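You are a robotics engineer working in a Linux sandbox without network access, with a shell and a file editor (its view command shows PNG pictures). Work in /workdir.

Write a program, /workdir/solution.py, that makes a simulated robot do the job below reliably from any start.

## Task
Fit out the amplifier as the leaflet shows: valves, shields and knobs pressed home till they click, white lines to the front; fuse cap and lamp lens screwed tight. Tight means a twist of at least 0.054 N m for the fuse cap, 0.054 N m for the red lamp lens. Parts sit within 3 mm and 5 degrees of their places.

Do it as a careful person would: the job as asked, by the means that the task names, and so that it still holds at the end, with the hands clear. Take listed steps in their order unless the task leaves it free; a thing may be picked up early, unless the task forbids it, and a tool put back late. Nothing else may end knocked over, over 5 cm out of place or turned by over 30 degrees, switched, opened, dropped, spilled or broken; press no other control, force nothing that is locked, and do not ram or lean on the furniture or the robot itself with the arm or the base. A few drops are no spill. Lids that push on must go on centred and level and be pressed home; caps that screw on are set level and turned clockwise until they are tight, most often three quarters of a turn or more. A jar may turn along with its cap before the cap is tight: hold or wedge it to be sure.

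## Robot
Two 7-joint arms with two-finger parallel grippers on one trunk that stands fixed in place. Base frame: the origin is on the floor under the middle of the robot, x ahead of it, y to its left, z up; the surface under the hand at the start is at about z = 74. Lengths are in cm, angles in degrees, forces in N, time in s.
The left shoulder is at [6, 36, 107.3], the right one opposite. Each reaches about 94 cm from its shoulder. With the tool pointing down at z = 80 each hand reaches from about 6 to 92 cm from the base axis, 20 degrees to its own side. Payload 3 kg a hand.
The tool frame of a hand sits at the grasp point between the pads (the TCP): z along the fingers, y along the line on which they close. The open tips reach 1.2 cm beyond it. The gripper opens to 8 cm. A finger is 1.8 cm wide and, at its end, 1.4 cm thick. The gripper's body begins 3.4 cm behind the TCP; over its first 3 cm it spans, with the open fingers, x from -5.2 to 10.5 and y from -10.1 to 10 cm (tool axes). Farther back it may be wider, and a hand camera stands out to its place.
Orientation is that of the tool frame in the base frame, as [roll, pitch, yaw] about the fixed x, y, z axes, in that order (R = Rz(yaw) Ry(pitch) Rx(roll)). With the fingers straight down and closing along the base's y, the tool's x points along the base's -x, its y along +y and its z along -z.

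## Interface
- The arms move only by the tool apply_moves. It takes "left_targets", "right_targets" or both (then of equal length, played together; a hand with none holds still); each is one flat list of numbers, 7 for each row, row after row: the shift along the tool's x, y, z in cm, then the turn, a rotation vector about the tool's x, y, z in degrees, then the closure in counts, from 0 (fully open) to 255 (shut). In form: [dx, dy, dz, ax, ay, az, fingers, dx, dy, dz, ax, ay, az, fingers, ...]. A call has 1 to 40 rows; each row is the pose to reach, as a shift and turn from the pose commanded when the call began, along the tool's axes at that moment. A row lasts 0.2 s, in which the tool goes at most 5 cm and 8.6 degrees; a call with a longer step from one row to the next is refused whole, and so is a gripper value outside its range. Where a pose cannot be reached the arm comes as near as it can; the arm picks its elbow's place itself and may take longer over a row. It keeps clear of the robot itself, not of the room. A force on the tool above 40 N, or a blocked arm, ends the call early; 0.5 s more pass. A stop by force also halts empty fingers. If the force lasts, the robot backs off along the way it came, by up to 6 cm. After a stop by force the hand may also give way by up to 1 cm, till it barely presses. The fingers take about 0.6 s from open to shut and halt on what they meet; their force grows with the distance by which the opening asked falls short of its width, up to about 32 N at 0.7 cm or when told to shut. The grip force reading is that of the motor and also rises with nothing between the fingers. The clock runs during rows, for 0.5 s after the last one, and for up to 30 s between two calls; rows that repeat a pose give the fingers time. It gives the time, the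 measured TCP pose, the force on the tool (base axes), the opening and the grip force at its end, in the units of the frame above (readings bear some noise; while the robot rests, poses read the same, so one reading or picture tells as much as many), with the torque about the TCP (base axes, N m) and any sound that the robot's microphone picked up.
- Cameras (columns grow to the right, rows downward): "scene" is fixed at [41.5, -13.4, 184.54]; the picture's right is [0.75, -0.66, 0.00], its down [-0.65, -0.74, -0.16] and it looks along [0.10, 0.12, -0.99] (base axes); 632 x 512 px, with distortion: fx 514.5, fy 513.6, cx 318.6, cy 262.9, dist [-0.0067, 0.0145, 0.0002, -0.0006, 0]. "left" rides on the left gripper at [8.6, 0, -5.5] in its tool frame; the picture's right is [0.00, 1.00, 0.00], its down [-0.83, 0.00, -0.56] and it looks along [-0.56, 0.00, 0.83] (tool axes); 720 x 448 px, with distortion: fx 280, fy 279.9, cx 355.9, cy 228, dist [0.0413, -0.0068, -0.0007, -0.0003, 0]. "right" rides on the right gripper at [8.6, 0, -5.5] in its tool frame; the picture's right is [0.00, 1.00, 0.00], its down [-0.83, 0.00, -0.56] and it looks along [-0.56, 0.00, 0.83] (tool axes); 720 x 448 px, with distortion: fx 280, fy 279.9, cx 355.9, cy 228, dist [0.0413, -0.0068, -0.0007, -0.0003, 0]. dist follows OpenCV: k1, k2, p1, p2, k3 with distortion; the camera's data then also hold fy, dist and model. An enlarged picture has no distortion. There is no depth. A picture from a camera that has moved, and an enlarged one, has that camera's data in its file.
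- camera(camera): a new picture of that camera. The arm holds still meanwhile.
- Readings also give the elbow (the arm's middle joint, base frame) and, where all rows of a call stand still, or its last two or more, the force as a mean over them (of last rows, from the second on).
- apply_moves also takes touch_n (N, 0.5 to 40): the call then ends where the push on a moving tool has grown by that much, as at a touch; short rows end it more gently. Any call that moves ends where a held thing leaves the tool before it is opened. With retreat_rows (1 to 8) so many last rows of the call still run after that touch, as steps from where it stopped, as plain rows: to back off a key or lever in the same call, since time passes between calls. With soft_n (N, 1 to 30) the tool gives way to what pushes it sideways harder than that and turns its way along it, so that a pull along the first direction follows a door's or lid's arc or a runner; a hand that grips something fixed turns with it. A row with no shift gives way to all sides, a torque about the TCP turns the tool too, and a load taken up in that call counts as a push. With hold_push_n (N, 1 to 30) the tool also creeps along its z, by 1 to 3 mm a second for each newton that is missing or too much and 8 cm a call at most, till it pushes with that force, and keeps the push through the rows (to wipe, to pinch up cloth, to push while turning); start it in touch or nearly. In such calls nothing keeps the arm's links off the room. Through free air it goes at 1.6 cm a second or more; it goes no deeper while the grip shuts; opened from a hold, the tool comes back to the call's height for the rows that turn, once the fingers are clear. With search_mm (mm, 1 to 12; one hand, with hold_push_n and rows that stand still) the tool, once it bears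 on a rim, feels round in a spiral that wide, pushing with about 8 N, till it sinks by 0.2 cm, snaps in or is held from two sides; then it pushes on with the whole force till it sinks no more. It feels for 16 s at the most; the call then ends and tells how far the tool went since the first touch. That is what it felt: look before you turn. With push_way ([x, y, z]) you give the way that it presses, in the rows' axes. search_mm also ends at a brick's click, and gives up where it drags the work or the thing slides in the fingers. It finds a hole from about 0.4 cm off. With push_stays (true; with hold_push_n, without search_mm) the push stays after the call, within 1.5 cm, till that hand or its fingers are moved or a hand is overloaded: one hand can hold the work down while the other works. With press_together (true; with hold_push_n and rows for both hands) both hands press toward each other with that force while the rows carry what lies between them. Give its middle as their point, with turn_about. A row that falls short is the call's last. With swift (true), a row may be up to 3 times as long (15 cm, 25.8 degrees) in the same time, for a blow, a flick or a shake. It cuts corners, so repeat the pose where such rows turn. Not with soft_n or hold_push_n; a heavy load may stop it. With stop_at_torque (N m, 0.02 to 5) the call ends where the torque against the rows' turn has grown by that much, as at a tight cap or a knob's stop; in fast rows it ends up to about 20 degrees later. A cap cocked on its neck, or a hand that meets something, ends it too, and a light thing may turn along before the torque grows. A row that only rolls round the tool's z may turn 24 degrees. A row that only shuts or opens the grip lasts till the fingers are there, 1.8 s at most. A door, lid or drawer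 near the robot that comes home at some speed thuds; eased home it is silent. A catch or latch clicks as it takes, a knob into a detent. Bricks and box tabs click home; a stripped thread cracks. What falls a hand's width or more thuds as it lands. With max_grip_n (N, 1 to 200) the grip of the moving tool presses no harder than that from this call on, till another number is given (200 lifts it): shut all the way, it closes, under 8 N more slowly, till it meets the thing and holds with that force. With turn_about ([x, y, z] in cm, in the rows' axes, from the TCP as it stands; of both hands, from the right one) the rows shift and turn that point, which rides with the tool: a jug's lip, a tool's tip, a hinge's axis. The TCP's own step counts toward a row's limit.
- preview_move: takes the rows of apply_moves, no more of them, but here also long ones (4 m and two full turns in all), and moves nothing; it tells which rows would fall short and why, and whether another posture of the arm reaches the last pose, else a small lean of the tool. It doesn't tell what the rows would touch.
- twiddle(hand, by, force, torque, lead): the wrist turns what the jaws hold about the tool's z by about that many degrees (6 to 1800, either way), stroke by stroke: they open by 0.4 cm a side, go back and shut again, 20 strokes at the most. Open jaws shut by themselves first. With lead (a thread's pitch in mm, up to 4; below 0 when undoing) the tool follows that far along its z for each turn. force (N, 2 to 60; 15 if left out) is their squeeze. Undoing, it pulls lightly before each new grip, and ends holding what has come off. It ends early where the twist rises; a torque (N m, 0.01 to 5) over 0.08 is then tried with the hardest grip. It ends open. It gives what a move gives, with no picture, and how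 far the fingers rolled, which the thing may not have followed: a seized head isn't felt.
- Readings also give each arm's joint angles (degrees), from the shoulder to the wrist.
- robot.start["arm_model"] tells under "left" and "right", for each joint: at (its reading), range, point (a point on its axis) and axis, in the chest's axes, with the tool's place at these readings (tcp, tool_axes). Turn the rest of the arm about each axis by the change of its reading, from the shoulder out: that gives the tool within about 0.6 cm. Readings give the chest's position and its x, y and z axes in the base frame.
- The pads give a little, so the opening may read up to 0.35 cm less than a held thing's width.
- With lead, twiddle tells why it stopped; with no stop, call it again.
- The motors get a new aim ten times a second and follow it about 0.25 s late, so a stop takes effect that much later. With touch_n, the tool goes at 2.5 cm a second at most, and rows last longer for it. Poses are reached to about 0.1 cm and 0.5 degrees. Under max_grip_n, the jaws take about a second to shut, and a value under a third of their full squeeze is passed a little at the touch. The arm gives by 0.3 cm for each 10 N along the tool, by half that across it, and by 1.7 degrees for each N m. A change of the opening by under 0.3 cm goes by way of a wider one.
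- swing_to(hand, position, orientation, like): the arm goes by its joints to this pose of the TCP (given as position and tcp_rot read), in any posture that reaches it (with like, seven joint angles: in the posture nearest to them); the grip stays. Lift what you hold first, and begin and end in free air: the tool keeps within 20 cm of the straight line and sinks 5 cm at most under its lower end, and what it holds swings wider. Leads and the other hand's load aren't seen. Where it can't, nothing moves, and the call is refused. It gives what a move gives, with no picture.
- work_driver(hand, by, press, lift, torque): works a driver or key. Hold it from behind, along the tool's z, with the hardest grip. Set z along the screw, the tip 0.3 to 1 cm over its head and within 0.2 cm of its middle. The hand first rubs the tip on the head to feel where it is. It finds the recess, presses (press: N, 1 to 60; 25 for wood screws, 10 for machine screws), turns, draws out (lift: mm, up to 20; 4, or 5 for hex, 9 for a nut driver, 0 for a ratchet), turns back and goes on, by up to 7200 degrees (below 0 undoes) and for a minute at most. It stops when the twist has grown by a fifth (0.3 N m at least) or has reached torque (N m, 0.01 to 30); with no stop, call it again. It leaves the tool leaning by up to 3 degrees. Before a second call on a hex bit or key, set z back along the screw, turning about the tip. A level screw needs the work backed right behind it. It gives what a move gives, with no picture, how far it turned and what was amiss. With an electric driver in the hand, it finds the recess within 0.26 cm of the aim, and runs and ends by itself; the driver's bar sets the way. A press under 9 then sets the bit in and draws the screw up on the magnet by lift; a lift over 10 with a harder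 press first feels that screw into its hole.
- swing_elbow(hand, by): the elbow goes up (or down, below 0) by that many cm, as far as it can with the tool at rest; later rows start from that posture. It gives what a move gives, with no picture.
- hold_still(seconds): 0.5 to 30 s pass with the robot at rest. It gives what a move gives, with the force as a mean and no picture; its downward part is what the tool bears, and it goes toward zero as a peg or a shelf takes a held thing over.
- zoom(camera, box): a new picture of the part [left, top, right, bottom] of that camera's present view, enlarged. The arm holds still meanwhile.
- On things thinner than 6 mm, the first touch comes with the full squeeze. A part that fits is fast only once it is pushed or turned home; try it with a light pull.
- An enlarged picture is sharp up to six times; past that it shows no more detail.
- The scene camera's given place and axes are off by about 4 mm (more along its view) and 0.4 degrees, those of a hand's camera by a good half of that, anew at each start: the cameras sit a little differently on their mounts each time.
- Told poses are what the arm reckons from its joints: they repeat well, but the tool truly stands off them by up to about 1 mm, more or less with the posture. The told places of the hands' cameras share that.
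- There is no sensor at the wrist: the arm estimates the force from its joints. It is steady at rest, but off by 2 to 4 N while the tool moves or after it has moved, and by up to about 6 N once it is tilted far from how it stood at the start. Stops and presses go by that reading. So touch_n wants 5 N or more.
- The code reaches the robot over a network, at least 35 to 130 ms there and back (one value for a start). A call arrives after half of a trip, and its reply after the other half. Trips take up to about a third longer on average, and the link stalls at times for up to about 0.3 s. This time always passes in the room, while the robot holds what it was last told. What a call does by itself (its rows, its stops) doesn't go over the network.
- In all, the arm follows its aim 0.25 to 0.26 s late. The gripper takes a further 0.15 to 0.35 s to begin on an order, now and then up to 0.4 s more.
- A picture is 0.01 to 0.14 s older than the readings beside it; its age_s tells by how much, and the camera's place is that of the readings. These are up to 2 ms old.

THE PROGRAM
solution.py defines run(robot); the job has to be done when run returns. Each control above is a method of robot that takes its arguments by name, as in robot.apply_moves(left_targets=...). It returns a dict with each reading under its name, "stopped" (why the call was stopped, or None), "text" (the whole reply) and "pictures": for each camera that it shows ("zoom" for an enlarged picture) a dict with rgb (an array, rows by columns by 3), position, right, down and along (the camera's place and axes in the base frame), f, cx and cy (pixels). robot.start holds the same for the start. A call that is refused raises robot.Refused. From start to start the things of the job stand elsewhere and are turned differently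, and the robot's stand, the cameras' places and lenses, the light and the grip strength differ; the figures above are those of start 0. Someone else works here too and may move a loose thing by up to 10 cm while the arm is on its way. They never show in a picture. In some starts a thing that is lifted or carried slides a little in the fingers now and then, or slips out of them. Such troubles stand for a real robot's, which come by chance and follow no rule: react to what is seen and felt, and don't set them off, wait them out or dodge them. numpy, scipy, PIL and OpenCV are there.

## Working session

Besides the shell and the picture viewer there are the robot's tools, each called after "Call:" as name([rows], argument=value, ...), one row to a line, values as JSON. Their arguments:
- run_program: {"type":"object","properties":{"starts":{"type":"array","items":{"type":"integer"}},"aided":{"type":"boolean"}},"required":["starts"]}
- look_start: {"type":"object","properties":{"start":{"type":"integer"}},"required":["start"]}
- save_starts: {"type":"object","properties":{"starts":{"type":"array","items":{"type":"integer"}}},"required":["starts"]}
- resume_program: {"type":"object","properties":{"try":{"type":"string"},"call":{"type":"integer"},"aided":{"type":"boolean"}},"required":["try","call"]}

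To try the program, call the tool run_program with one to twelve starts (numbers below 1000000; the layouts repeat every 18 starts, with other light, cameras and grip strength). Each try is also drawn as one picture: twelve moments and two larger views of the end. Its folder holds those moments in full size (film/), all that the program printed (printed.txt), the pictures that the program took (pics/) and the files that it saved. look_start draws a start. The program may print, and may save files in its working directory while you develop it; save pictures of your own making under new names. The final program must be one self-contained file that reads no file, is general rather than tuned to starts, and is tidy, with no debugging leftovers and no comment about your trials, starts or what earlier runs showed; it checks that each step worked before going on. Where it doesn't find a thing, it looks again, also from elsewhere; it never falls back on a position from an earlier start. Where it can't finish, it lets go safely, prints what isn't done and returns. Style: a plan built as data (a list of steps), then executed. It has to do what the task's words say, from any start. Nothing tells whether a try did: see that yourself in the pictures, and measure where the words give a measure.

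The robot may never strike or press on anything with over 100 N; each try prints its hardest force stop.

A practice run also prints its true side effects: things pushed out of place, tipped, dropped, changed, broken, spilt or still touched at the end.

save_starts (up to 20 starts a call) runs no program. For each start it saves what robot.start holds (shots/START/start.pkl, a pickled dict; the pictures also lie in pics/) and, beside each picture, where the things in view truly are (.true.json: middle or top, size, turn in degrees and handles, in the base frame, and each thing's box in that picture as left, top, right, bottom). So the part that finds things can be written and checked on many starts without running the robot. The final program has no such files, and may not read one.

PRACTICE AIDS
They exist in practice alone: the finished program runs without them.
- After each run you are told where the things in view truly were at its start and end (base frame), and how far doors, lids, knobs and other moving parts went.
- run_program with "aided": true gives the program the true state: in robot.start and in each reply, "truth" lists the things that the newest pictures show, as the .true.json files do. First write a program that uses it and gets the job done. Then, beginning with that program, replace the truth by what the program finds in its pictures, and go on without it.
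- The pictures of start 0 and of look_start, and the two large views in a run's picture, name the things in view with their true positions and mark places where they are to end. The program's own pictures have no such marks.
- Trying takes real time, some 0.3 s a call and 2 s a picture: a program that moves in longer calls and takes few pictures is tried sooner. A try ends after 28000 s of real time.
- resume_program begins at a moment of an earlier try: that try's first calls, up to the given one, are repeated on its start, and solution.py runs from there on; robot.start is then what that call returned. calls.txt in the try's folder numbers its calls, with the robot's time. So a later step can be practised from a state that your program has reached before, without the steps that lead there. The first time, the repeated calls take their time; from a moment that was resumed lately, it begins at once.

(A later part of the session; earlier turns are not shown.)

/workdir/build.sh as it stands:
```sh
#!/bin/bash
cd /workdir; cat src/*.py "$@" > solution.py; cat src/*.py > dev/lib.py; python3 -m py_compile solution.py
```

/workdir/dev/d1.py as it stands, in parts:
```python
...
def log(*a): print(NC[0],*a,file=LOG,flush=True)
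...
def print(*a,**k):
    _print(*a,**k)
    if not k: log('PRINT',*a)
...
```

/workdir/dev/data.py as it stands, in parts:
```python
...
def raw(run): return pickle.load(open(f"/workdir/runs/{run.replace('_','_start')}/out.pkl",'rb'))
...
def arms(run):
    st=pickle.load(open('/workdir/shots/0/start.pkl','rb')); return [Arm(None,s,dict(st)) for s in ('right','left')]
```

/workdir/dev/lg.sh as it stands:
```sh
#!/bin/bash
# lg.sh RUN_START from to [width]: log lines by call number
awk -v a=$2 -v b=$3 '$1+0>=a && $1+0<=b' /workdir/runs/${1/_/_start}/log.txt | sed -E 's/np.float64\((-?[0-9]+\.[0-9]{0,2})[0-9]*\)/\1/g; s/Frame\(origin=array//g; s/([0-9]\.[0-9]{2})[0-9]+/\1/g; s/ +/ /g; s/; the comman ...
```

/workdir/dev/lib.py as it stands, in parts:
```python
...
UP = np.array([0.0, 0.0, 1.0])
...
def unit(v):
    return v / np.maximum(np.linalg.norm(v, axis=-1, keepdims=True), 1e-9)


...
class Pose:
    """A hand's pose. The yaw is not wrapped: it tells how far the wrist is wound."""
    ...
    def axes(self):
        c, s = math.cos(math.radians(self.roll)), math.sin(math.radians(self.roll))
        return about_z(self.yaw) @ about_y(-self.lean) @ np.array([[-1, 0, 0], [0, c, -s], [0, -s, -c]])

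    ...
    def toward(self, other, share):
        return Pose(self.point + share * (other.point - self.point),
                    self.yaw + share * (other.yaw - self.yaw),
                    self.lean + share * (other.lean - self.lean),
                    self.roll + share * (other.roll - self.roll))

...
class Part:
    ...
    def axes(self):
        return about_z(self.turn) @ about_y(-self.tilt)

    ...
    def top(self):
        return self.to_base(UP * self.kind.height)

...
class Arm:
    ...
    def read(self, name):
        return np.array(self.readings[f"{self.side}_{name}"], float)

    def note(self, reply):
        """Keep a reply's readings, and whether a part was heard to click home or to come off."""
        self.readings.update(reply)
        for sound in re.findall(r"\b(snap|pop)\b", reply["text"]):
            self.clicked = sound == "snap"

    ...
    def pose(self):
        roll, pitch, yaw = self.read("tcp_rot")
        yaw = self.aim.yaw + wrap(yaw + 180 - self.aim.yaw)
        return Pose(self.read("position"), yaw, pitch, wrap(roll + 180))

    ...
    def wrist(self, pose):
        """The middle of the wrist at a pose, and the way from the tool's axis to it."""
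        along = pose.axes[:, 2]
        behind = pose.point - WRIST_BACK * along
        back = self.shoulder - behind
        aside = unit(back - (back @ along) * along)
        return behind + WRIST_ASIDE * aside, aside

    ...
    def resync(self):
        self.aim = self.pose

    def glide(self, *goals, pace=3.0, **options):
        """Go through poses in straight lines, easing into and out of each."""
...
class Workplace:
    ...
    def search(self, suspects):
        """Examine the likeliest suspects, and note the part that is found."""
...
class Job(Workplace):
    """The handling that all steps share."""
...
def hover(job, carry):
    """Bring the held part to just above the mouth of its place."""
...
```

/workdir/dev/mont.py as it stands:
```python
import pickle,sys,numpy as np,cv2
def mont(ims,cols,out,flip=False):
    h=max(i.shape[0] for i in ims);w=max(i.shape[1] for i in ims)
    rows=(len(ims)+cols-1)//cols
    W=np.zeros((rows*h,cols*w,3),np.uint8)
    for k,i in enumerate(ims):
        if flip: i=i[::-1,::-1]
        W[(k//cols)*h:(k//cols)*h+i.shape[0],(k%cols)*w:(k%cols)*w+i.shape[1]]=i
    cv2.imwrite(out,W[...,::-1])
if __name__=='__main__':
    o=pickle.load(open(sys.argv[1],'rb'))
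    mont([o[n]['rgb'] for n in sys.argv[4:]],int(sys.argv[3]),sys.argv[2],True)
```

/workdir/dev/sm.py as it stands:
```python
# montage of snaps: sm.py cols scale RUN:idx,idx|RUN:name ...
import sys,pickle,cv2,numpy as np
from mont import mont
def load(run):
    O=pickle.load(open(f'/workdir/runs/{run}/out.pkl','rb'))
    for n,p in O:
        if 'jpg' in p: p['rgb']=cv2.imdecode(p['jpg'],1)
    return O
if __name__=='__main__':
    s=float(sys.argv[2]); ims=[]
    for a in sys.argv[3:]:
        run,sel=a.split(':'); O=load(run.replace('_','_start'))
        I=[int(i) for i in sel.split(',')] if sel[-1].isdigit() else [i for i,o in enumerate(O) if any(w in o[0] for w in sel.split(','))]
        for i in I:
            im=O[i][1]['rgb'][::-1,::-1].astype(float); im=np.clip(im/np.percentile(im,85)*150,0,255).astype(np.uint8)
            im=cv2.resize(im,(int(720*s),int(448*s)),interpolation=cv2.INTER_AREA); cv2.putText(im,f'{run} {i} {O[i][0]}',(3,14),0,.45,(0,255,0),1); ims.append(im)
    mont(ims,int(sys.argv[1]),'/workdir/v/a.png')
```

View /workdir/v/a.png

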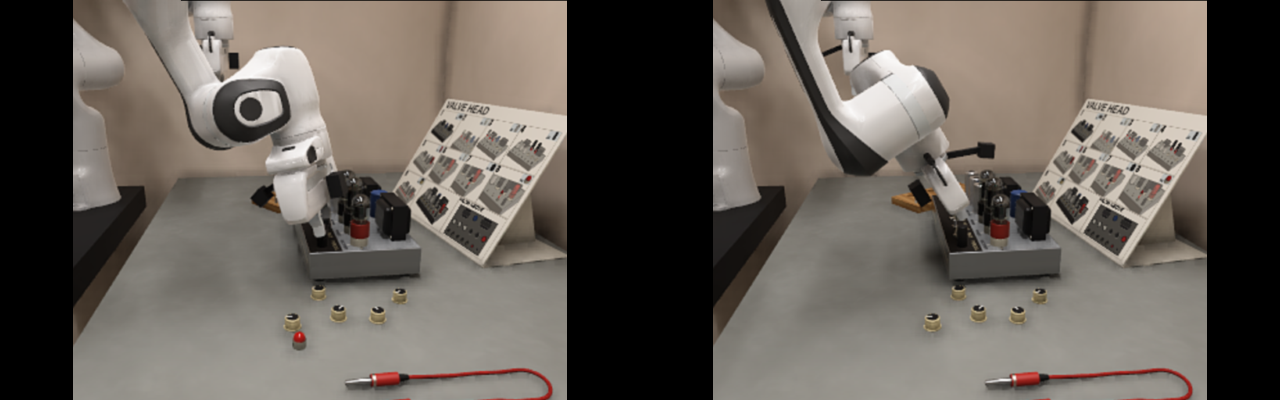

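```bash
cd /workdir; cat > dev/x14.py <<'E'

import pickle
def run(robot):
    j=Job(robot); D=[]; R=np.random.default_rng(1)
    def rec(a,tag,r=None): D.append((a.side,tag,a.pose.point,a.pose.yaw,a.pose.lean,a.read('joint angles'),a.read('elbow'),a.readings['clock'],r and r['text']))
    def go(a,g):
        s=a.aim
        for k in (1,2,3): r=a.glide(s.toward(g,k/3)); a.resync(); rec(a,'go',r)
    def up(a,by):
        try: r=robot.swing_elbow(hand=a.side,by=by); a.note(r); rec(a,'up%g'%by,r); a.resync()
        except robot.Refused as e: print('refused',e)
    for a in j.arms: rec(a,'start'); go(a,a.parking)
    for a in j.arms[::-1]:
        P=lambda x,y,z,yaw,lean:Pose(np.array([x,y*a.sign,z],float),yaw*a.sign,lean)
        L=[P(64,30,97,20,0),P(65,-12,97,-20,0),P(55,-12,97,0,25),P(53,22,97,5,0),P(53,22,97,-150,0),P(70,0,97,-150,0),P(70,0,97,40,0),a.parking]
        for g in L: go(a,g)
        up(a,10); up(a,10); up(a,-1); up(a,20)
        if a.side=='left':
            for g in L: go(a,g); up(a,10)
    pickle.dump((D,robot.start['arm_model']),open('out.pkl','wb'))
E
./build.sh dev/x14.py
```

```text
(no output)
```

Call:
run_program(starts=[8], aided=true)

```text
start 8: the program ran to its end; ended at 171 s after 94 calls; force stops 0; side effects: none; picture: runs/025_start8/film.png
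truly, at the start (base frame, cm): fuse middle [62.8, 34.9, 75.9], turned -91.0 degrees; small preamp valve middle [67.0, 34.9, 77.7], turned -91.0 degrees; valve shield middle [79.2, -15.0, 76.9], turned -59.0 degrees; small preamp valve middle [74.0, 34.8, 77.7], turned -91.0 degrees; valve shield middle [88.7, -20.2, 76.9], turned -114.0 degrees; small preamp valve middle [81.0, 34.7, 77.7], turned -91.0 degrees; valve shield middle [79.1, -30.8, 76.9], turned -86.0 degrees; black power valve middle [72.9, 40.8, 79.5], turned -91.0 degrees; black power valve middle [79.9, 40.7, 79.5], turned -91.0 degrees; red rectifier valve middle [65.9, 40.9, 78.7], turned -91.0 degrees; cream knob middle [69.3, -12.5, 74.8], turned -67.0 degrees; cream knob middle [50.0, -12.7, 74.8], turned 121.0 degrees; cream knob middle [57.6, -25.2, 74.8], turned -80.0 degrees; cream knob middle [60.1, -14.3, 74.8], turned -97.0 degrees; cream knob middle [79.2, -23.3, 74.8], turned 108.0 degrees; fuse cap middle [88.1, -27.1, 75.0], turned -54.0 degrees
truly, at the end (base frame, cm): fuse middle [62.8, 34.9, 75.9], turned -91.0 degrees; small preamp valve middle [67.0, 34.9, 77.7], turned -91.0 degrees; valve shield middle [79.2, -15.0, 76.9], turned -59.0 degrees; small preamp valve middle [74.0, 34.8, 77.7], turned -91.0 degrees; valve shield middle [88.7, -20.2, 76.9], turned -114.0 degrees; small preamp valve middle [81.0, 34.7, 77.7], turned -91.0 degrees; valve shield middle [79.1, -30.8, 76.9], turned -86.0 degrees; black power valve middle [72.9, 40.8, 79.5], turned -91.0 degrees; black power valve middle [79.9, 40.7, 79.5], turned -91.0 degrees; red rectifier valve middle [65.9, 40.9, 78.7], turned -91.0 degrees; cream knob middle [69.3, -12.5, 74.8], turned -67.0 degrees; cream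 knob middle [50.0, -12.7, 74.8], turned 121.0 degrees; cream knob middle [57.6, -25.2, 74.8], turned -80.0 degrees; cream knob middle [60.1, -14.3, 74.8], turned -97.0 degrees; cream knob middle [79.2, -23.3, 74.8], turned 108.0 degrees; fuse cap middle [88.1, -27.1, 75.0], turned -54.0 degrees
```

```bash
cd /workdir/dev; cat > t27.py <<'E'
from data import *
D,M=pickle.load(open('/workdir/runs/025_start8/out.pkl','rb')); A={a.side:a for a in arms(0)}
def fk(side,q):
    m=M[side]; J=m['joints']; R=np.eye(3); t=np.zeros(3); P=[];X=[]
    for j,a in zip(J,q):
        p=R@np.array(j['point'])+t; x=R@np.array(j['axis']); P.append(p);X.append(x); r=Ro.from_rotvec(x*np.radians(a-j['at'])).as_matrix(); R=r@R; t=r@(t-p)+p
    o=np.array([0,0,107.29]); return np.array(P)+o,np.array(X),R@np.array(m['tcp'])+t+o,R@np.array(m['tool_axes']).T
def swivel(a,pose,e):
    w=unit(a.wrist(pose)[0]-a.shoulder); left=unit(np.cross(UP,w)); up=np.cross(w,left); d=e-a.shoulder; return np.degrees(np.arctan2(d@left,d@up))
def follow(side,q,a,b,lam=.01):
    q=np.array(q)
    for s in np.r_[np.linspace(0,1,15),1,1]:
        g=a.toward(b,s); P,X,t,R=fk(side,q); J=np.vstack([np.cross(X,t-P).T/100,X.T]); e=np.r_[(g.point-t)/100,Ro.from_matrix(g.axes@R.T).as_rotvec()]
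        q=q+np.degrees(J.T@np.linalg.solve(J@J.T+lam**2*np.eye(6),e))
    return q
if __name__=='__main__':
    print(list(M['left'])); last={}
    for s,tag,p,yaw,lean,q,e,t,txt in D:
        pose=Pose(p,yaw,lean); o=last.get(s); last[s]=(pose,q)
        if s=='left':
            d=follow(s,o[1],o[0],pose)-q if tag=='go' else q*0
            print(tag,*np.r_[p[:2],yaw,lean].round().astype(int),'|',*q.round().astype(int),'| ey %.0f sw %.0f t%.0f'%(e[1],swivel(A[s],pose,e),t),'dq3 %.1f'%d[2],[l for l in (txt or '').split('\n') if 'elbow ' in l or 'reach' in l or 'stopp' in l] or '')
E
python3 t27.py
```

```text
['at', 'range', 'point', 'axis', 'slides', 'tcp', 'tool_axes']
start 48 24 0 0 | 7 -20 8 140 3 60 13 | ey 35 sw -3 t4 dq3 0.0 Traceback (most recent call last):
  File "/workdir/dev/t27.py", line 21, in <module>
    d=follow(s,o[1],o[0],pose)-q if tag=='go' else q*0
      ~~~~~~^^^^^^^^^^^^^^^^^^
  File "/workdir/dev/t27.py", line 13, in follow
    g=a.toward(b,s); P,X,t,R=fk(side,q); J=np.vstack([np.cross(X,t-P).T/100,X.T]); e=np.r_[(g.point-t)/100,Ro.from_matrix(g.axes@R.T).as_rotvec()]
                             ~~^^^^^^^^
  File "/workdir/dev/t27.py", line 4, in fk
    m=M[side]; J=m['joints']; R=np.eye(3); t=np.zeros(3); P=[];X=[]
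                 ~^^^^^^^^^^
KeyError: 'joints'
```

```bash
cd /workdir/dev; sed -i "s/J=m\['joints'\]/J=[dict(at=a,point=p,axis=x) for a,p,x in zip(m['at'],m['point'],m['axis'])]/; s/x=R@np.array(j\['axis'\])/x=R@unit(np.array(j['axis']))/" t27.py; python3 t27.py
```

```text
['at', 'range', 'point', 'axis', 'slides', 'tcp', 'tool_axes']
start 48 24 0 0 | 7 -20 8 140 3 60 13 | ey 35 sw -3 t4 dq3 0.0 
go 45 27 0 0 | 6 -25 6 146 3 59 11 | ey 36 sw -3 t5 dq3 0.1 
go 42 29 0 0 | 6 -30 5 152 3 58 9 | ey 36 sw -3 t6 dq3 0.0 
go 40 31 0 0 | 5 -35 3 157 2 58 7 | ey 36 sw -2 t7 dq3 -0.1 
go 48 31 7 0 | 3 -17 4 146 2 52 12 | ey 35 sw -2 t9 dq3 -0.1 
go 56 30 13 0 | 1 -2 5 133 0 49 20 | ey 35 sw -0 t10 dq3 -0.0 
go 64 30 20 0 | 2 12 4 118 -1 50 26 | ey 35 sw 1 t12 dq3 0.0 
go 64 16 7 0 | 10 18 10 110 -4 52 28 | ey 32 sw 3 t14 dq3 0.2 
go 65 2 -6 0 | 18 29 14 94 -8 58 28 | ey 27 sw 8 t16 dq3 0.2 
go 65 -12 -20 0 | 29 47 16 64 -12 71 24 | ey 20 sw 13 t18 dq3 0.4 
go 62 -12 -13 8 | 30 35 14 86 -15 53 36 | ey 22 sw 10 t19 dq3 0.0 
go 58 -12 -7 17 | 35 28 10 98 -22 42 52 | ey 22 sw 7 t21 dq3 0.1 
go 55 -12 0 25 | 43 23 4 107 -34 37 71 | ey 22 sw 4 t22 dq3 0.1 
go 54 -1 2 16 | 33 12 6 122 -21 35 56 | ey 27 sw 3 t24 dq3 0.0 
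go 54 11 4 8 | 25 3 4 133 -8 37 38 | ey 31 sw 1 t25 dq3 -0.3 
go 53 22 5 0 | 18 -2 -1 137 0 45 22 | ey 34 sw 0 t27 dq3 -0.3 
go 53 22 -47 0 | 18 -1 -2 137 0 45 -30 | ey 34 sw 0 t30 dq3 -0.4 
go 53 22 -99 0 | 19 -2 -2 137 0 45 -82 | ey 34 sw 0 t33 dq3 -0.4 
go 53 22 -150 0 | 19 -2 -2 137 0 45 -133 | ey 34 sw 0 t35 dq3 -0.4 
go 59 15 -150 0 | 22 10 0 121 0 49 -127 | ey 31 sw 0 t37 dq3 -0.4 
go 64 7 -150 0 | 24 23 2 102 -1 55 -123 | ey 27 sw 1 t39 dq3 -0.5 
go 70 0 -150 0 | 27 39 3 76 -2 65 -120 | ey 24 sw 2 t40 dq3 -0.6 
go 70 0 -87 0 | 35 39 -8 76 6 64 -60 | ey 22 sw -6 t43 dq3 1.1 
go 70 0 -23 0 | 43 41 -19 76 14 66 -1 | ey 20 sw -14 t46 dq3 0.7 
go 70 0 40 0 | 49 43 -28 75 20 67 60 | ey 18 sw -21 t50 dq3 -1.4 
go 60 10 27 0 | 57 16 -33 113 11 54 45 | ey 26 sw -9 t52 dq3 0.9 
go 50 21 13 0 | 55 -12 -34 138 -9 52 39 | ey 39 sw 7 t54 dq3 -1.4 
go 40 31 0 0 | 45 -42 -35 156 -25 63 29 | ey 51 sw 25 t56 dq3 1.5 
up10 40 31 0 0 | 18 -36 -9 157 -6 59 13 | ey 41 sw 6 t58 dq3 -0.0 ['left hand out of reach, approached as far as the arm can: row 1']
up10 40 31 0 0 | 18 -36 -9 157 -6 59 13 | ey 41 sw 6 t59 dq3 -0.0 ['left hand out of reach, approached as far as the arm can: row 1']
up-1 40 31 0 0 | 30 -38 -21 156 -15 60 20 | ey 45 sw 14 t60 dq3 -0.0 
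up20 40 31 0 0 | 21 -36 -12 157 -8 59 15 | ey 42 sw 8 t61 dq3 -0.0 ['left hand out of reach, approached as far as the arm can: row 1']
go 48 31 7 0 | 21 -18 -14 146 -6 51 18 | ey 38 sw 4 t62 dq3 -0.5 
go 56 30 13 0 | 21 -2 -14 133 -1 49 20 | ey 36 sw 1 t64 dq3 -0.4 
go 64 30 20 0 | 20 13 -14 118 5 50 22 | ey 33 sw -3 t66 dq3 -0.4 
up10 64 30 20 0 | 20 13 -14 118 5 50 22 | ey 33 sw -4 t66 dq3 -0.0 ['left hand out of reach, approached as far as the arm can: row 1']
go 64 16 6 0 | 26 18 -7 110 3 52 23 | ey 29 sw -3 t68 dq3 -0.5 
go 65 2 -7 0 | 32 28 -2 94 1 57 23 | ey 25 sw -1 t70 dq3 -0.5 
go 65 -12 -20 0 | 38 46 2 65 -2 69 20 | ey 18 sw 2 t72 dq3 -0.3 
up10 65 -12 -20 0 | 38 46 2 65 -2 69 20 | ey 18 sw 2 t73 dq3 0.0 ['left hand out of reach, approached as far as the arm can: row 1']
go 62 -12 -13 8 | 44 35 -2 86 -3 52 30 | ey 19 sw -1 t74 dq3 2.5 
go 58 -12 -7 16 | 50 28 -7 99 -10 41 44 | ey 20 sw -2 t76 dq3 -0.1 
go 55 -12 0 25 | 60 24 -14 108 -23 34 65 | ey 20 sw -4 t77 dq3 -0.1 
up10 55 -12 0 25 | 60 24 -14 108 -23 34 65 | ey 20 sw -4 t78 dq3 -0.0 ['left hand out of reach, approached as far as the arm can: row 1']
go 54 -1 2 17 | 52 12 -13 123 -15 33 52 | ey 26 sw -2 t79 dq3 -0.5 
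go 54 11 3 8 | 44 4 -15 133 -6 37 37 | ey 31 sw -1 t81 dq3 -0.8 
go 53 22 5 0 | 36 -2 -20 137 0 45 22 | ey 34 sw 1 t83 dq3 -1.0 
up10 53 22 5 0 | 36 -2 -20 137 0 45 22 | ey 34 sw 1 t84 dq3 -0.0 ['left hand out of reach, approached as far as the arm can: row 1']
go 53 22 -46 0 | 36 -2 -19 137 -1 45 -29 | ey 34 sw 0 t87 dq3 -1.1 
go 53 22 -98 0 | 36 -2 -19 137 -1 45 -81 | ey 34 sw 1 t89 dq3 -1.1 
go 53 22 -150 0 | 36 -2 -19 137 0 45 -133 | ey 34 sw 1 t92 dq3 -1.0 
up10 53 22 -150 0 | 36 -2 -19 137 0 45 -133 | ey 34 sw 1 t93 dq3 -0.0 ['left hand out of reach, approached as far as the arm can: row 1']
go 59 15 -150 0 | 43 11 -22 121 5 49 -132 | ey 29 sw -5 t95 dq3 5.5 
go 64 7 -150 0 | 42 24 -18 102 9 56 -129 | ey 24 sw -8 t96 dq3 -0.9 
go 70 0 -150 0 | 41 40 -17 76 12 65 -127 | ey 20 sw -12 t98 dq3 1.1 
up10 70 0 -150 0 | 41 40 -17 76 12 65 -127 | ey 20 sw -12 t99 dq3 -0.0 ['left hand out of reach, approached as far as the arm can: row 1']
go 70 0 -87 0 | 48 42 -27 76 19 66 -67 | ey 19 sw -20 t102 dq3 -0.3 
go 70 0 -23 0 | 55 45 -37 75 27 68 -7 | ey 17 sw -28 t105 dq3 -0.0 
go 70 0 40 0 | 60 49 -46 74 35 71 53 | ey 15 sw -37 t108 dq3 -0.3 
up10 70 0 40 0 | 41 40 -16 76 11 66 64 | ey 20 sw -12 t110 dq3 -0.0 ['left hand out of reach, approached as far as the arm can: row 1']
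go 60 10 27 0 | 42 14 -18 114 5 54 49 | ey 28 sw -5 t112 dq3 -0.6 
go 50 21 14 0 | 39 -10 -19 138 -5 52 36 | ey 37 sw 4 t114 dq3 -0.9 
go 40 31 0 0 | 32 -38 -23 156 -16 60 21 | ey 46 sw 15 t116 dq3 0.6 
up10 40 31 0 0 | 24 -36 -16 157 -10 59 17 | ey 43 sw 10 t118 dq3 -0.0 ['left hand out of reach, approached as far as the arm can: row 1']
```

```bash
cd /workdir
for s in 36 29; do n=$(grep -m1 "\(lens\|cap\): it is not where" runs/024_start$s/log.txt | cut -d' ' -f1); echo == $s $n; dev/lg.sh 024_$s $((n-10)) $((n+75)) | grep -v "PRINT\|STRAI\|hardest\|AGAIN\|twist"; done; cd dev; python3 - <<'E'
from data import *
for r in ('024_36','024_29'): print([(i,n) for i,(n,p) in enumerate(raw(r)) if n.startswith(('pre lamp','pre fuse'))])
E
```

```text
== 36 1210
1206 FETCH lamp lens right m1.8 [ 78.2 -12.05 74. ] turn 0 yaw 14>-1 lean -8 roll -5 open 8.0 tilt 0>0 -> [ 44.13 -42.07 74.03] t=2428
1266 EXAMINE 143 lamp l[ 78.2 -12.05 75. ] turn 0 tilt 0 => 1.09 lamp l[ 78.26 -12.17 75. ] turn 0 tilt 0 []
1266 FETCH lamp lens right m1.9 [ 78.26 -12.17 74. ] turn 0 yaw 13>-1 lean -7 roll -5 open 8.0 tilt 0>0 -> [ 44.13 -42.07 74.03] t=2591
== 29 568
563 FETCH fuse cap right m1.6 [ 91.7 -18.35 74. ] turn 0 yaw 45>60 lean 33 roll 1 open 8.0 tilt 0>0 -> [ 48. -42.94 73.98] t=1091
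621 EXAMINE 68 fuse c[ 91.7 -18.35 75. ] turn 0 tilt 0 => 1.18 fuse c[ 91.96 -18.48 75. ] turn 0 tilt 0 [([91.9, -18.6, 75.0], -167, 0)]
621 FETCH fuse cap right m1.6 [ 91.96 -18.48 74. ] turn 0 yaw 47>57 lean 34 roll 2 open 8.0 tilt 0>0 -> [ 48. -42.94 73.98] t=1266
[(119, 'pre fuse 987'), (121, 'pre fuse  1037'), (122, 'pre fuse  1073'), (124, 'pre lamp  1210'), (143, 'pre lamp  1270'), (162, 'pre lamp  1330'), (181, 'pre lamp  1389'), (200, 'pre lamp  1449')]
[(47, 'pre fuse 516'), (49, 'pre fuse  568'), (68, 'pre fuse  625'), (87, 'pre fuse  683'), (106, 'pre fuse  740'), (125, 'pre fuse  798'), (144, 'pre fuse  854'), (163, 'pre fuse  913'), (164, 'pre lamp  917')]
```

```bash
cd /workdir/dev; python3 sm.py 3 .55 024_36:124 024_29:49,164; tail -n 3 ../runs/024_start29/log.txt | cut -c1-100;  ./lg.sh 024_29 917 1500 130 | head -40
```

```text
                       ^^^^^^^^^^^^^^^^^^^^^^^^^^^^^
SystemError: watchdog

924 gap 1.69 36.3 [ -39. 18. 41. 155. 26. 18. -128.]
934 joints [ 21. 26. 4. 132. 2. 3. -7.]
950 push False 0.36[-1 -2 6] end 0.36
956 STRAIGHT right [ 61. -53. -48. 154. -39. 71. 41.] [ 7. -35. 2. 157. 1. 58. 8.] 2s
1072 twist -0.01 sd 0.01 1.68 18.9
1085 twist 0.01 sd 0.00 2.58 0.1
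1100 twist 0.06 sd 0.01 1.64 21.3
1113 twist 0.10 sd 0.01 2.64 0.0
1128 twist -0.06 sd 0.04 1.64 21.3
1141 twist -0.00 sd 0.01 2.64 0.1
1156 twist 0.19 sd 0.01 1.67 18.7
1169 twist 0.15 sd 0.01 2.57 0.0
1184 twist -0.01 sd 0.03 1.65 19.0
1197 twist 0.09 sd 0.01 2.65 0.0
1212 twist -0.02 sd 0.02 1.65 18.9
1225 twist 0.05 sd 0.02 2.55 0.0
1240 twist 0.10 sd 0.01 1.66 18.7
1253 twist 0.10 sd 0.01 2.56 0.0
1268 twist -0.10 sd 0.02 1.67 19.1
1281 twist -0.11 sd 0.01 2.57 0.0
1296 twist -0.12 sd 0.01 1.65 18.3
1309 twist 0.01 sd 0.01 2.65 0.0
1324 twist -0.00 sd 0.01 1.67 19.6
1337 twist -0.00 sd 0.02 2.57 0.1
1352 twist 0.04 sd 0.01 1.67 18.7
1365 twist 0.01 sd 0.01 2.57 0.0
1380 twist -0.12 sd 0.01 1.67 19.2
1393 twist -0.02 sd 0.01 2.57 0.1
1408 twist 0.12 sd 0.01 1.66 19.0
1421 twist 0.25 sd 0.02 2.56 0.0
1436 twist -0.01 sd 0.00 1.67 19.7
1449 twist 0.06 sd 0.02 2.57 0.1
1464 twist 0.01 sd 0.01 1.68 19.1
1477 twist 0.03 sd 0.02 2.58 0.0
1492 twist -0.18 sd 0.01 1.65 18.2
```

View /workdir/v/a.png

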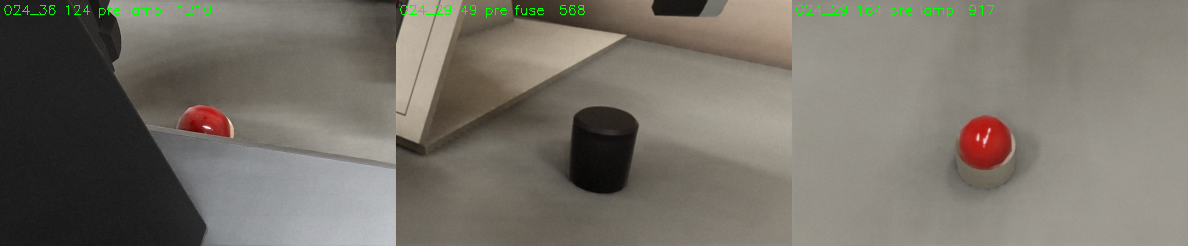

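```bash
cd /workdir; for s in 26 30 31 32 27 28 36; do echo -n "$s: "; grep "twist\|FETCH \(fuse c\|lamp\)" runs/024_start$s/log.txt | awk '/FETCH/{printf "| "; next}{if(k++%2)printf "%.0f ",100*(a-$3); a=$3}'; echo; done; for s in 30 36 27; do n=$(grep -m1 "did not close" runs/024_start$s/log.txt | cut -d' ' -f1); echo == $s $n; dev/lg.sh 024_$s $((n-14)) $((n+85)) 170 | grep -v "STRAI\|hardest\|AGAIN\|twist\|push\|joints"; done
```

```text
26: | 6 | 7 
30: | | 5 7 -0 5 11 12 | -1 9 8 2 1 3 5 6 1 12 16 8 2 0 0 
31: | | | -4 10 14 7 | | 5 
32: | | | | | 5 10 | -2 -6 3 0 -2 -8 -10 -1 -8 -4 -1 -4 -4 4 -5 -6 -10 -6 -4 -6 -0 0 0 
27: | | 14 
28: | | | | 8 
36: | | 12 | | | | | 
== 30 587
587 PRINT Trouble with the fuse cap: the fingers did not close on it.
643 EXAMINE 69 fuse c[52.08 -0.03 75. ] turn 0 tilt 0 => -0.11 fuse c[54.97 2.22 75.06] turn 91 tilt 80 []
658 EXAMINE 74 fuse c[49.55 7.3 75. ] turn 0 tilt 0 => 1.15 fuse c[49.49 7.49 75. ] turn 0 tilt 0 [([49.6, 7.5, 75.0], 20, 0)]
658 FETCH fuse cap left m2.0 [49.49 7.49 74. ] turn 0 yaw -0>35 lean 15 roll 0 open 2.7 tilt 0>0 -> [59.04 -5.22 81.14] t=1260
== 36 222
210 TURN None False []
222 PRINT Trouble with the preamp valve: the fingers did not close on it.
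277 EXAMINE 50 preamp[65.41 2.19 82.38] turn 0 tilt 0 => 0.13 preamp[62.86 4.36 81.02] turn 269 tilt 82 []
293 EXAMINE 55 preamp[65.41 2.19 82.38] turn 0 tilt 0 => 0.17 preamp[63.01 4.14 81.12] turn 260 tilt 80 []
== 27 210
205 TURN None False []
210 PRINT Trouble with the preamp valve: the fingers did not close on it.
265 EXAMINE 69 preamp[65.42 23.04 82.33] turn -0 tilt 0 => 0.07 preamp[63.17 23.49 80.97] turn 274 tilt 98 []
278 EXAMINE 74 preamp[65.42 23.04 82.33] turn -0 tilt 0 => 0.09 preamp[63.17 23.56 80.48] turn 271 tilt 102 []
291 EXAMINE 79 preamp[66.04 33.69 76.65] turn 0 tilt 0 => 0.77 preamp[65.74 33.84 75.11] turn 181 tilt 89 [([65.7, 33.9, 75.0], 2, 90)]
291 FETCH preamp valve left m2.2 [73.86 34.63 75.1 ] turn -29 yaw -89>-60 lean -10 roll 0 open 3.0 tilt 0>0 -> [65.42 23.04 79.68] t=679
295 sight 1.32 [ 0.08 -0.15 0. ]
```

```bash
cd /workdir; dev/lg.sh 024_36 165 400 200 | grep -v "STRAI\|hardest\|AGAIN\|twist\|joints"; echo; dev/lg.sh 024_27 60 210 200 | grep -v "STRAI\|hardest\|AGAIN\|twist\|joints\|PARTS"; echo; dev/lg.sh 024_30 560 587 | grep FETCH; cd dev;  python3 - <<'E'
from data import *
for r,a,b in (('024_36',160,225),('024_27',150,212),('024_30',560,590)): print([(i,n) for i,(n,p) in enumerate(raw(r)) if n!='state' and a<=int(n.split()[-1])<=b and 'exam' not in n])
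E
```

```text
175 gap 2.03 34.8 [ 3. 45. 3. 89. -8. 56. -22.]
186 T hover inhand [ 0.16 -0.05 -1.05] dyaw 60 tilt 0 | vs [ 0.09 -0.19] foot 7.7 turn 0
203 push False 0.62[-1 1 5] 0.63[-0 1 6] 0.62[-2 2 10] 0.62[-2 2 12] 0.61[-1 2 14] 0.61[-2 3 16] 0.61[-3 3 20] end 0.61
210 TURN None False []
222 PRINT Trouble with the preamp valve: the fingers did not close on it.
277 EXAMINE 50 preamp[65.41 2.19 82.38] turn 0 tilt 0 => 0.13 preamp[62.86 4.36 81.02] turn 269 tilt 82 []
293 EXAMINE 55 preamp[65.41 2.19 82.38] turn 0 tilt 0 => 0.17 preamp[63.01 4.14 81.12] turn 260 tilt 80 []
309 EXAMINE 60 preamp[63.13 6.13 82.28] turn 0 tilt 0 => 0.82 preamp[63.65 5.91 80.79] turn 329 tilt 92 [([65.4, 7.6, 82.4], 1, 1), ([63.6, 5.9, 80.6], 153, 91)]
309 FETCH preamp valve left m1.7 [65.92 4.54 80.91] turn 329 yaw -191>0 lean -32 roll 1 open 8.0 tilt 92>90 -> [41.31 20.92 75.08] t=726
334 ! ['heard: pop']
334 gap 1.95 34.9 [ 23. 32. -0. 116. -74. 8. -96.]
342 push False 0.25[-0 2 7] end 0.25
358 EXAMINE 65 preamp[43.96 20.92 75.08] turn -180 tilt 90 => 1.11 preamp[43.66 21.07 75.11] turn 177 tilt 91 [([43.6, 21.1, 75.0], 0, 91)]
358 FETCH preamp valve left m1.3 [41.01 21.22 75.17] turn 177 yaw -3>15 lean -45 roll 0 open 3.0 tilt 91>0 -> [65.41 2.19 79.73] t=862
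372 gap 1.99 34.9 [ 3. 34. 14. 119. 2. 72. 13.]
383 T hover inhand [ 0.51 0.02 -1.26] dyaw -67 tilt 1 | vs [-0.01 0.01] foot 7.7 turn -52

71 right ([66. , 9.02, 74.02]), yaw=0.24) [-0.13 -0.25 0.12 -0.25 0.05 -0.25]
71 left ([66.01, 9.04, 73.98]), yaw=-0.04) [ 0.05 0.19 -0.03 -0.1 0.02 0.24]
71 ([61.56, 41.33, 74. ]), yaw=-28.59) ([84.24, 3.06, 74. ]), yaw=-2.0) ([66.06, 68.54, 73.98]), yaw=-0.04)
71 FETCH preamp valve left m2.3 [61.56 41.33 75.1 ] turn -29 yaw -114>-85 lean 0 roll 0 open 3.0 tilt 0>0 -> [65.42 23.04 79.68] t=124
74 sight 1.55 [ 0. -0.08 0. ]
86 gap 2.05 34.7 [ -28. 28. 21. 124. -20. 31. -106.]
88 ! ['heard: thud']
91 DROP [63.34 33.06 89. ]
91 PRINT Trouble with the preamp valve: dropped.
144 EXAMINE 43 preamp[61.56 41.33 77.75] turn -29 tilt 0 => 0.11 preamp[61.64 41.33 76.35] turn -29 tilt 180 []
157 EXAMINE 48 preamp[66.87 30.16 76.65] turn 0 tilt 0 => 0.96 preamp[66.57 30.09 75.05] turn 190 tilt 90 [([66.5, 30.0, 75.0], -171, 91)]
157 FETCH preamp valve left m2.2 [67.71 37.98 75.1 ] turn -29 yaw -124>-95 lean -10 roll 0 open 3.0 tilt 0>0 -> [65.42 23.04 79.68] t=320
161 sight 0.64 [0.83 0.75 0. ]
168 gap 2.05 35.5 [ -15. 33. 14. 115. -32. 31. -100.]
179 T hover inhand [-0.58 -0.03 -0.83] dyaw 98 tilt 16 | vs [0.08 0.56] foot 7.7 turn 3
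198 push False 0.27[-3 -1 4] 0.19[-3 1 8] 0.18[-5 0 11] 0.16[-4 1 13] 0.16[-4 2 15] 0.14[-6 2 19] end 0.14
205 TURN None False []
210 PRINT Trouble with the preamp valve: the fingers did not close on it.

572 FETCH fuse cap right m2.1 [51.95 -0.05 74. ] turn 0 yaw 0>40 lean 15 roll 0 open 2.7 tilt 0>0 -> [59.12 -5.2 81.22] t=1027
[(28, 'line pream 161'), (29, 'pre pream 164'), (30, 'hover pream 186'), (31, 'line pream 210')]
[(48, 'pre pream 161'), (49, 'hover pream 179'), (50, 'line pream 205')]
[(50, 'pre fuse  576')]
```

```bash
cd /workdir/dev; python3 sm.py 3 .55 024_30:50 024_36:30,31 024_27:48,49,50; python3 - <<'E'
import re,glob,collections,numpy as np
C=collections.defaultdict(list); N=collections.defaultdict(list)
for f in glob.glob('/workdir/runs/02[234]_start*/log.txt'):
    k=None; first=False
    for l in open(f):
        m=re.search(r'FETCH (\w+ ?\w*) (left|right)',l)
        if m: k=m[1]; h=None
        m=re.search(r'T hover.*tilt (\d+) \| vs \[ ?(\S+) +(\S+) *\] foot (\S+) turn (\S+)',l)
        if m: h=m
        if ' push ' in l and h:
            e=float(l.split()[-1]); c=re.search(r'(-?\d\.\d\d)\[[^\]]*\]\*',l)
            if 'True' in l: c and C[k].append(float(c[1]))
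            else: N[k].append('%.2f(t%s o%.2f%s)'%(e,h[1],np.hypot(float(h[2]),float(h[3])),' r'+h[5] if k[:2] in 'pr po re kn' else '') if k[:2] not in('fu','la') else '%.2f'%e)
            h=None
for k in N|C: print(k,'click',len(C[k]),np.percentile(C[k],[0,10,50,90,100]).round(2) if C[k] else '','NO',*sorted(N[k],key=lambda s:float(s.split('(')[0])))
E
```

```text
fuse click 0  NO -0.79 -0.71 -0.70 -0.69 -0.69 -0.68 -0.68 -0.67 -0.65 -0.03 -0.01 0.04 0.06 0.07 0.08 0.09 1.07
fuse cap click 0  NO 0.24 0.27 0.29 0.33 0.33 0.34 0.35 0.35 0.36 0.36 0.36 0.38 0.39 0.40 0.43 0.45 0.48 1.42
shield click 53 [-0.16 -0.08  0.    0.11  1.82] NO 1.11(t0 o0.11) 1.20(t1 o0.15) 1.20(t0 o0.15) 1.23(t1 o0.04) 1.25(t1 o0.17) 2.34(t0 o0.29)
lamp lens click 0  NO 0.10 0.14 0.37 0.43 0.43
rectifier click 19 [-0.09 -0.03  0.02  0.75  1.88] NO -0.01(t1 o0.12 r111) 0.02(t0 o0.11 r-144)
preamp valve click 70 [-0.13 -0.07  0.02  0.1   0.16] NO -0.09(t1 o0.14 r112) -0.05(t0 o0.12 r101) -0.00(t1 o0.01 r-52) 0.14(t16 o0.57 r3) 0.61(t0 o0.21 r0)
knob click 37 [-0.19 -0.07  0.    0.13  1.39] NO 0.00(t0 o0.09 r21) 1.48(t14 o0.39 r0)
power valve click 34 [-0.09 -0.05  0.01  0.11  1.89] NO 0.05(t0 o0.11 r170) 1.36(t0 o0.18 r0)
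```

View /workdir/v/a.png

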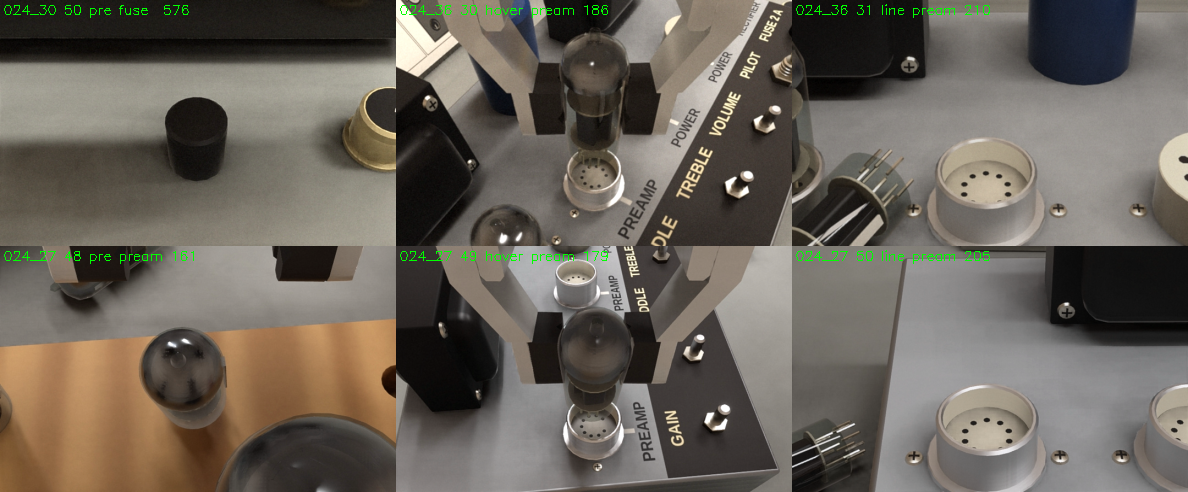

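```bash
cd /workdir; F='STRAI\|hardest\|AGAIN\|twist\|joints\|PARTS\|heard\|DROP\|dropped\| gap \|sight\|yaw=\|push True'; for s in 25 23 20; do echo == $s; dev/lg.sh 024_$s 90 420 150 | grep -v "$F" | sed -E 's/EXAMINE [0-9]+ .*=>/EX/; s/ roll 0//; s/-> .*//'; done; echo == 27; dev/lg.sh 024_27 350 900 150 | grep -v "$F" | sed -E 's/EXAMINE [0-9]+ .*=>/EX/; s/ roll 0//; s/-> .*//'
```

```text
== 25
142 EX 0.64 fuse[60.48 21.62 76.1 ] turn 90 tilt 90 []
143 ! ['the left forearm leant on something, up to 24 N', 'stopped in row 18 (left hand): the arm was blocked (forearm on something outside)']
143 PRINT Trouble with the fuse: none is seen.
144 ! ['the left forearm leant on something, up to 16 N', 'stopped in row 5 (left hand): the arm was blocked (forearm on something outside)']
144 PRINT Trouble with the fuse: none is seen.
148 ! ['the left forearm leant on something, up to 4 N']
151 ! ['the left forearm leant on something, up to 4 N']
157 ! ['the left forearm leant on something, up to 5 N']
163 ! ['the left forearm leant on something, up to 8 N']
171 ! ['the left forearm leant on something, up to 32 N', 'stopped in row 12 (left hand): the arm was blocked (forearm on something outside)']
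171 PRINT Trouble with the fuse: none is seen.
172 ! ['the left forearm leant on something, up to 9 N']
173 ! ['the left forearm leant on something, up to 4 N']
175 ! ['the left forearm leant on something, up to 10 N']
176 ! ['the left forearm leant on something, up to 4 N']
178 ! ['the left forearm leant on something, up to 7 N']
181 ! ['the left forearm leant on something, up to 7 N']
184 ! ['the left forearm leant on something, up to 6 N']
190 ! ['the left forearm leant on something, up to 9 N']
197 ! ['the left forearm leant on something, up to 20 N']
198 ! ['the left forearm leant on something, up to 14 N']
223 EX 0.76 fuse[ 59.01 -10.62 82.25] turn 0 tilt 0 [([59.0, -10.6, 82.3], 110, 0)]
238 EX 0.27 fuse[56.44 14.27 79.98] turn 74 tilt 90 []
251 EX 0.60 fuse[61.33 3.63 80.15] turn 90 tilt 84 []
== 23
144 EX 0.20 power [64.23 42.19 74.75] turn 383 tilt 98 []
== 20
144 EX 1.30 preamp[68.04 28.46 78.45] turn 19 tilt 0 [([68.0, 28.5, 78.4], 17, 0)]
144 FETCH preamp valve left m2.3 [68.04 28.46 75.8 ] turn 19 yaw 74>55 lean 0 open 3.0 tilt 0>0 
166 T hover inhand [-0.07 -0. -0.88] dyaw -57 tilt 0 | vs [-0.04 -0.08] foot 7.7 turn -2
191 TURN -2.01 True [([65.4, 18.0, 82.4], -2, 0)]
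191 FETCH preamp valve left m2.2 [75.11 31.17 75.1 ] turn 19 yaw -76>-95 lean -10 open 3.0 tilt 0>0 
262 EX 1.30 preamp[73.61 28.7 78.45] turn 19 tilt 0 [([73.6, 28.7, 78.4], 16, 0)]
262 FETCH preamp valve left m2.3 [73.61 28.7 75.8 ] turn 19 yaw -51>-70 lean 0 open 3.0 tilt 0>0 
288 T hover inhand [-0.02 0.01 -0.98] dyaw 68 tilt 0 | vs [0.03 0.02] foot 7.6 turn -2
313 TURN -1.45 True [([65.4, 12.6, 82.4], -2, 0)]
313 FETCH preamp valve left m1.9 [81.74 33.43 75.1 ] turn 19 yaw -81>-100 lean -5 open 3.0 tilt 0>0 
386 EX 1.29 preamp[81.74 35.91 76.91] turn 258 tilt 91 [([81.7, 35.9, 76.8], 81, 91)]
== 27
402 EX 0.65 fuse[56.48 43.07 75.8 ] turn 62 tilt 98 []
418 EX 1.01 fuse[60.13 6.39 79.88] turn 155 tilt 90 [([60.1, 6.3, 79.9], -26, 90)]
418 FETCH fuse right m1.0 [58.69 7.07 79.88] turn 155 yaw -25>90 lean -30 open 1.5 tilt 90>0 
437 T hover inhand [ 1.29 -0.01 -1.51] dyaw 75 tilt 1 | vs [0.04 0.01] foot 8.5 turn 165
452 push False end 0.07
467 FETCH knob left m1.3 [47.15 -8.75 74. ] turn 9 yaw -26>-35 lean 0 open 3.0 tilt 0>0 
542 EX -0.06 knob[ 47.07 -11.08 75.47] turn 15 tilt 180 []
557 EX 1.06 knob[57.68 19.81 80.38] turn -2 tilt 0 [([57.7, 19.8, 80.4], 0, 0)]
557 FETCH knob left m1.6 [57.68 19.81 79.58] turn -2 yaw -52>-50 lean 25 open 3.0 tilt 0>0 
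582 T hover inhand [ 0.05 0.01 -0.84] dyaw 52 tilt 0 | vs [ 0.08 -0.04] foot 7.6 turn 2
604 TURN 1.99 True [([59.1, 23.0, 80.7], 2, 0)]
604 FETCH lamp lens right m2.2 [ 45.8 -24.05 74. ] turn 0 yaw 0>120 lean 0 open 2.6 tilt 0>0 
678 EX 0.03 lamp l[ 47.24 -22.51 76.2 ] turn 0 tilt 180 []
691 EX 1.22 lamp l[ 47.66 -20.87 75. ] turn 0 tilt 0 []
691 FETCH lamp lens right m2.2 [ 47.66 -20.87 74. ] turn 0 yaw 0>120 lean 0 open 2.6 tilt 0>0 
733 push False 0.33[-2 -2 4] 0.33[-4 -3 8] end 0.33
810 PRINT All parts are fitted.
```

```bash
cd /workdir; F='STRAI\|hardest\|AGAIN\|twist\|joints\|PARTS\|heard\|DROP\|dropped\| gap \|sight\|yaw=\|push True'; dev/lg.sh 024_28 420 900 170 | grep -v "$F" | sed -E 's/EXAMINE [0-9]+ .*=>/EX/; s/ roll 0//; s/-> .*//'; grep -B3 "none can\|no free" /tmp/d{0,1,3}.txt | grep "mock drop"; grep -h "Looking" runs/02*/printed.txt | sort | uniq -c
```

```text
425 push False 1.89[-0 1 -1]* 1.77[0 0 -0]* 1.60[-2 0 -1]* 1.37[-2 0 0]* 1.28[-2 1 0]* 1.20[-4 -0 2]* 1.10[-3 -0 3]* 1.02[-2 0 4]* 1.00[-3 1 7]* 0.95[-4 0 9]* 0.93[-4 -1 
432 TURN None False [([70.4, -10.0, 84.0], 112, 0)]
454 push False 0.58[-3 0 5]* 0.58[-4 1 10]* 0.58[-2 1 12]* 0.57[-4 1 17]* 0.56[-5 -0 19]* 0.54[-5 -1 20]* 0.51[-5 -2 24]* 0.47[-6 -2 26]* 0.44[-6 -2 27]* end 0.44
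462 TURN None False [([70.4, -10.1, 84.5], -133, 0)]
496 TURN -17.88 True [([70.5, -10.1, 84.1], -18, 1)]
529 TURN 0.30 True [([70.5, -10.0, 84.0], 0, 1)]
529 FETCH shield right m2.2 [ 75.2 -28.85 74. ] turn 0 yaw 0>210 lean -10 open 3.8 tilt 0>0 
563 FETCH shield right m2.2 [ 75.31 -28.93 74. ] turn 0 yaw 0>210 lean -10 open 3.8 tilt 0>0 
566 PRINT Trouble with the shield: it is not where it was seen.
624 EX 0.09 shield[ 76.97 -26.65 74.03] turn 271 tilt 85 []
670 EX 0.96 shield[58.56 14.6 75.45] turn 130 tilt 90 [([58.6, 14.7, 75.5], -50, 90)]
670 FETCH shield right m2.2 [ 82.25 -29.45 74. ] turn 0 yaw 0>25 lean 10 open 3.8 tilt 0>0 
697 T hover inhand [-0.08 0.02 -2.16] dyaw -14 tilt 1 | vs [-0.1 -0.01] foot 11.6 turn 11
716 FETCH fuse cap right m1.9 [ 84.05 -35. 74. ] turn 0 yaw 60>5 lean 20 open 2.7 tilt 0>0 
789 EX -0.28 fuse c[ 84.18 -37.11 74. ] turn 170 tilt 78 []
802 EX 1.20 fuse c[ 54.41 -16.08 75. ] turn 0 tilt 180 [([54.4, -16.1, 75.0], -162, 180)]
802 FETCH fuse cap right m1.6 [ 54.41 -16.08 76. ] turn 0 yaw -90>75 lean -45 open 2.7 tilt 180>105 
823 push False 0.47[-0 1 -1]* 0.46[-1 1 2]* 0.40[-1 0 6]* end 0.40
840 EX 1.07 fuse c[ 49.09 -38.11 74.98] turn -105 tilt 85 [([49.1, -38.1, 74.9], 165, 88)]
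840 FETCH fuse cap right m1.6 [ 48.83 -39.07 74.9 ] turn -105 yaw 75>75 lean -35 open 2.7 tilt 85>15 
861 push False 0.51[-1 -1 -1]* 0.38[-0 -0 -1]* 0.17[0 -1 1]* 0.08[-0 -1 1]* 0.06[-1 -0 6]* end 0.06
878 EX 1.12 fuse c[ 48.83 -38.62 75. ] turn -105 tilt 0 [([48.9, -38.6, 75.0], 166, 0)]
878 FETCH fuse cap right m2.2 [ 48.83 -38.62 74. ] turn -105 yaw -95>200 lean -5 open 2.7 tilt 0>0 
892 T hover inhand [-0.07 0.04 -0.62] dyaw -98 tilt 0 | vs [ 0.06 -0. ] foot 9.5 turn 102
/tmp/d0.txt-   [mock drop lamp lens [10.9 -9.   0.8] 138 90.0 ]
/tmp/d1.txt-   [mock drop knob [ -9.8 -42.1   0.8] 181 180.0 ]
/tmp/d3.txt-   [mock drop shield [ 14.6 -38.7   1.5] 380 90.0 ]
      3 Looking again: the sockets or the fingers are not seen clearly.
```

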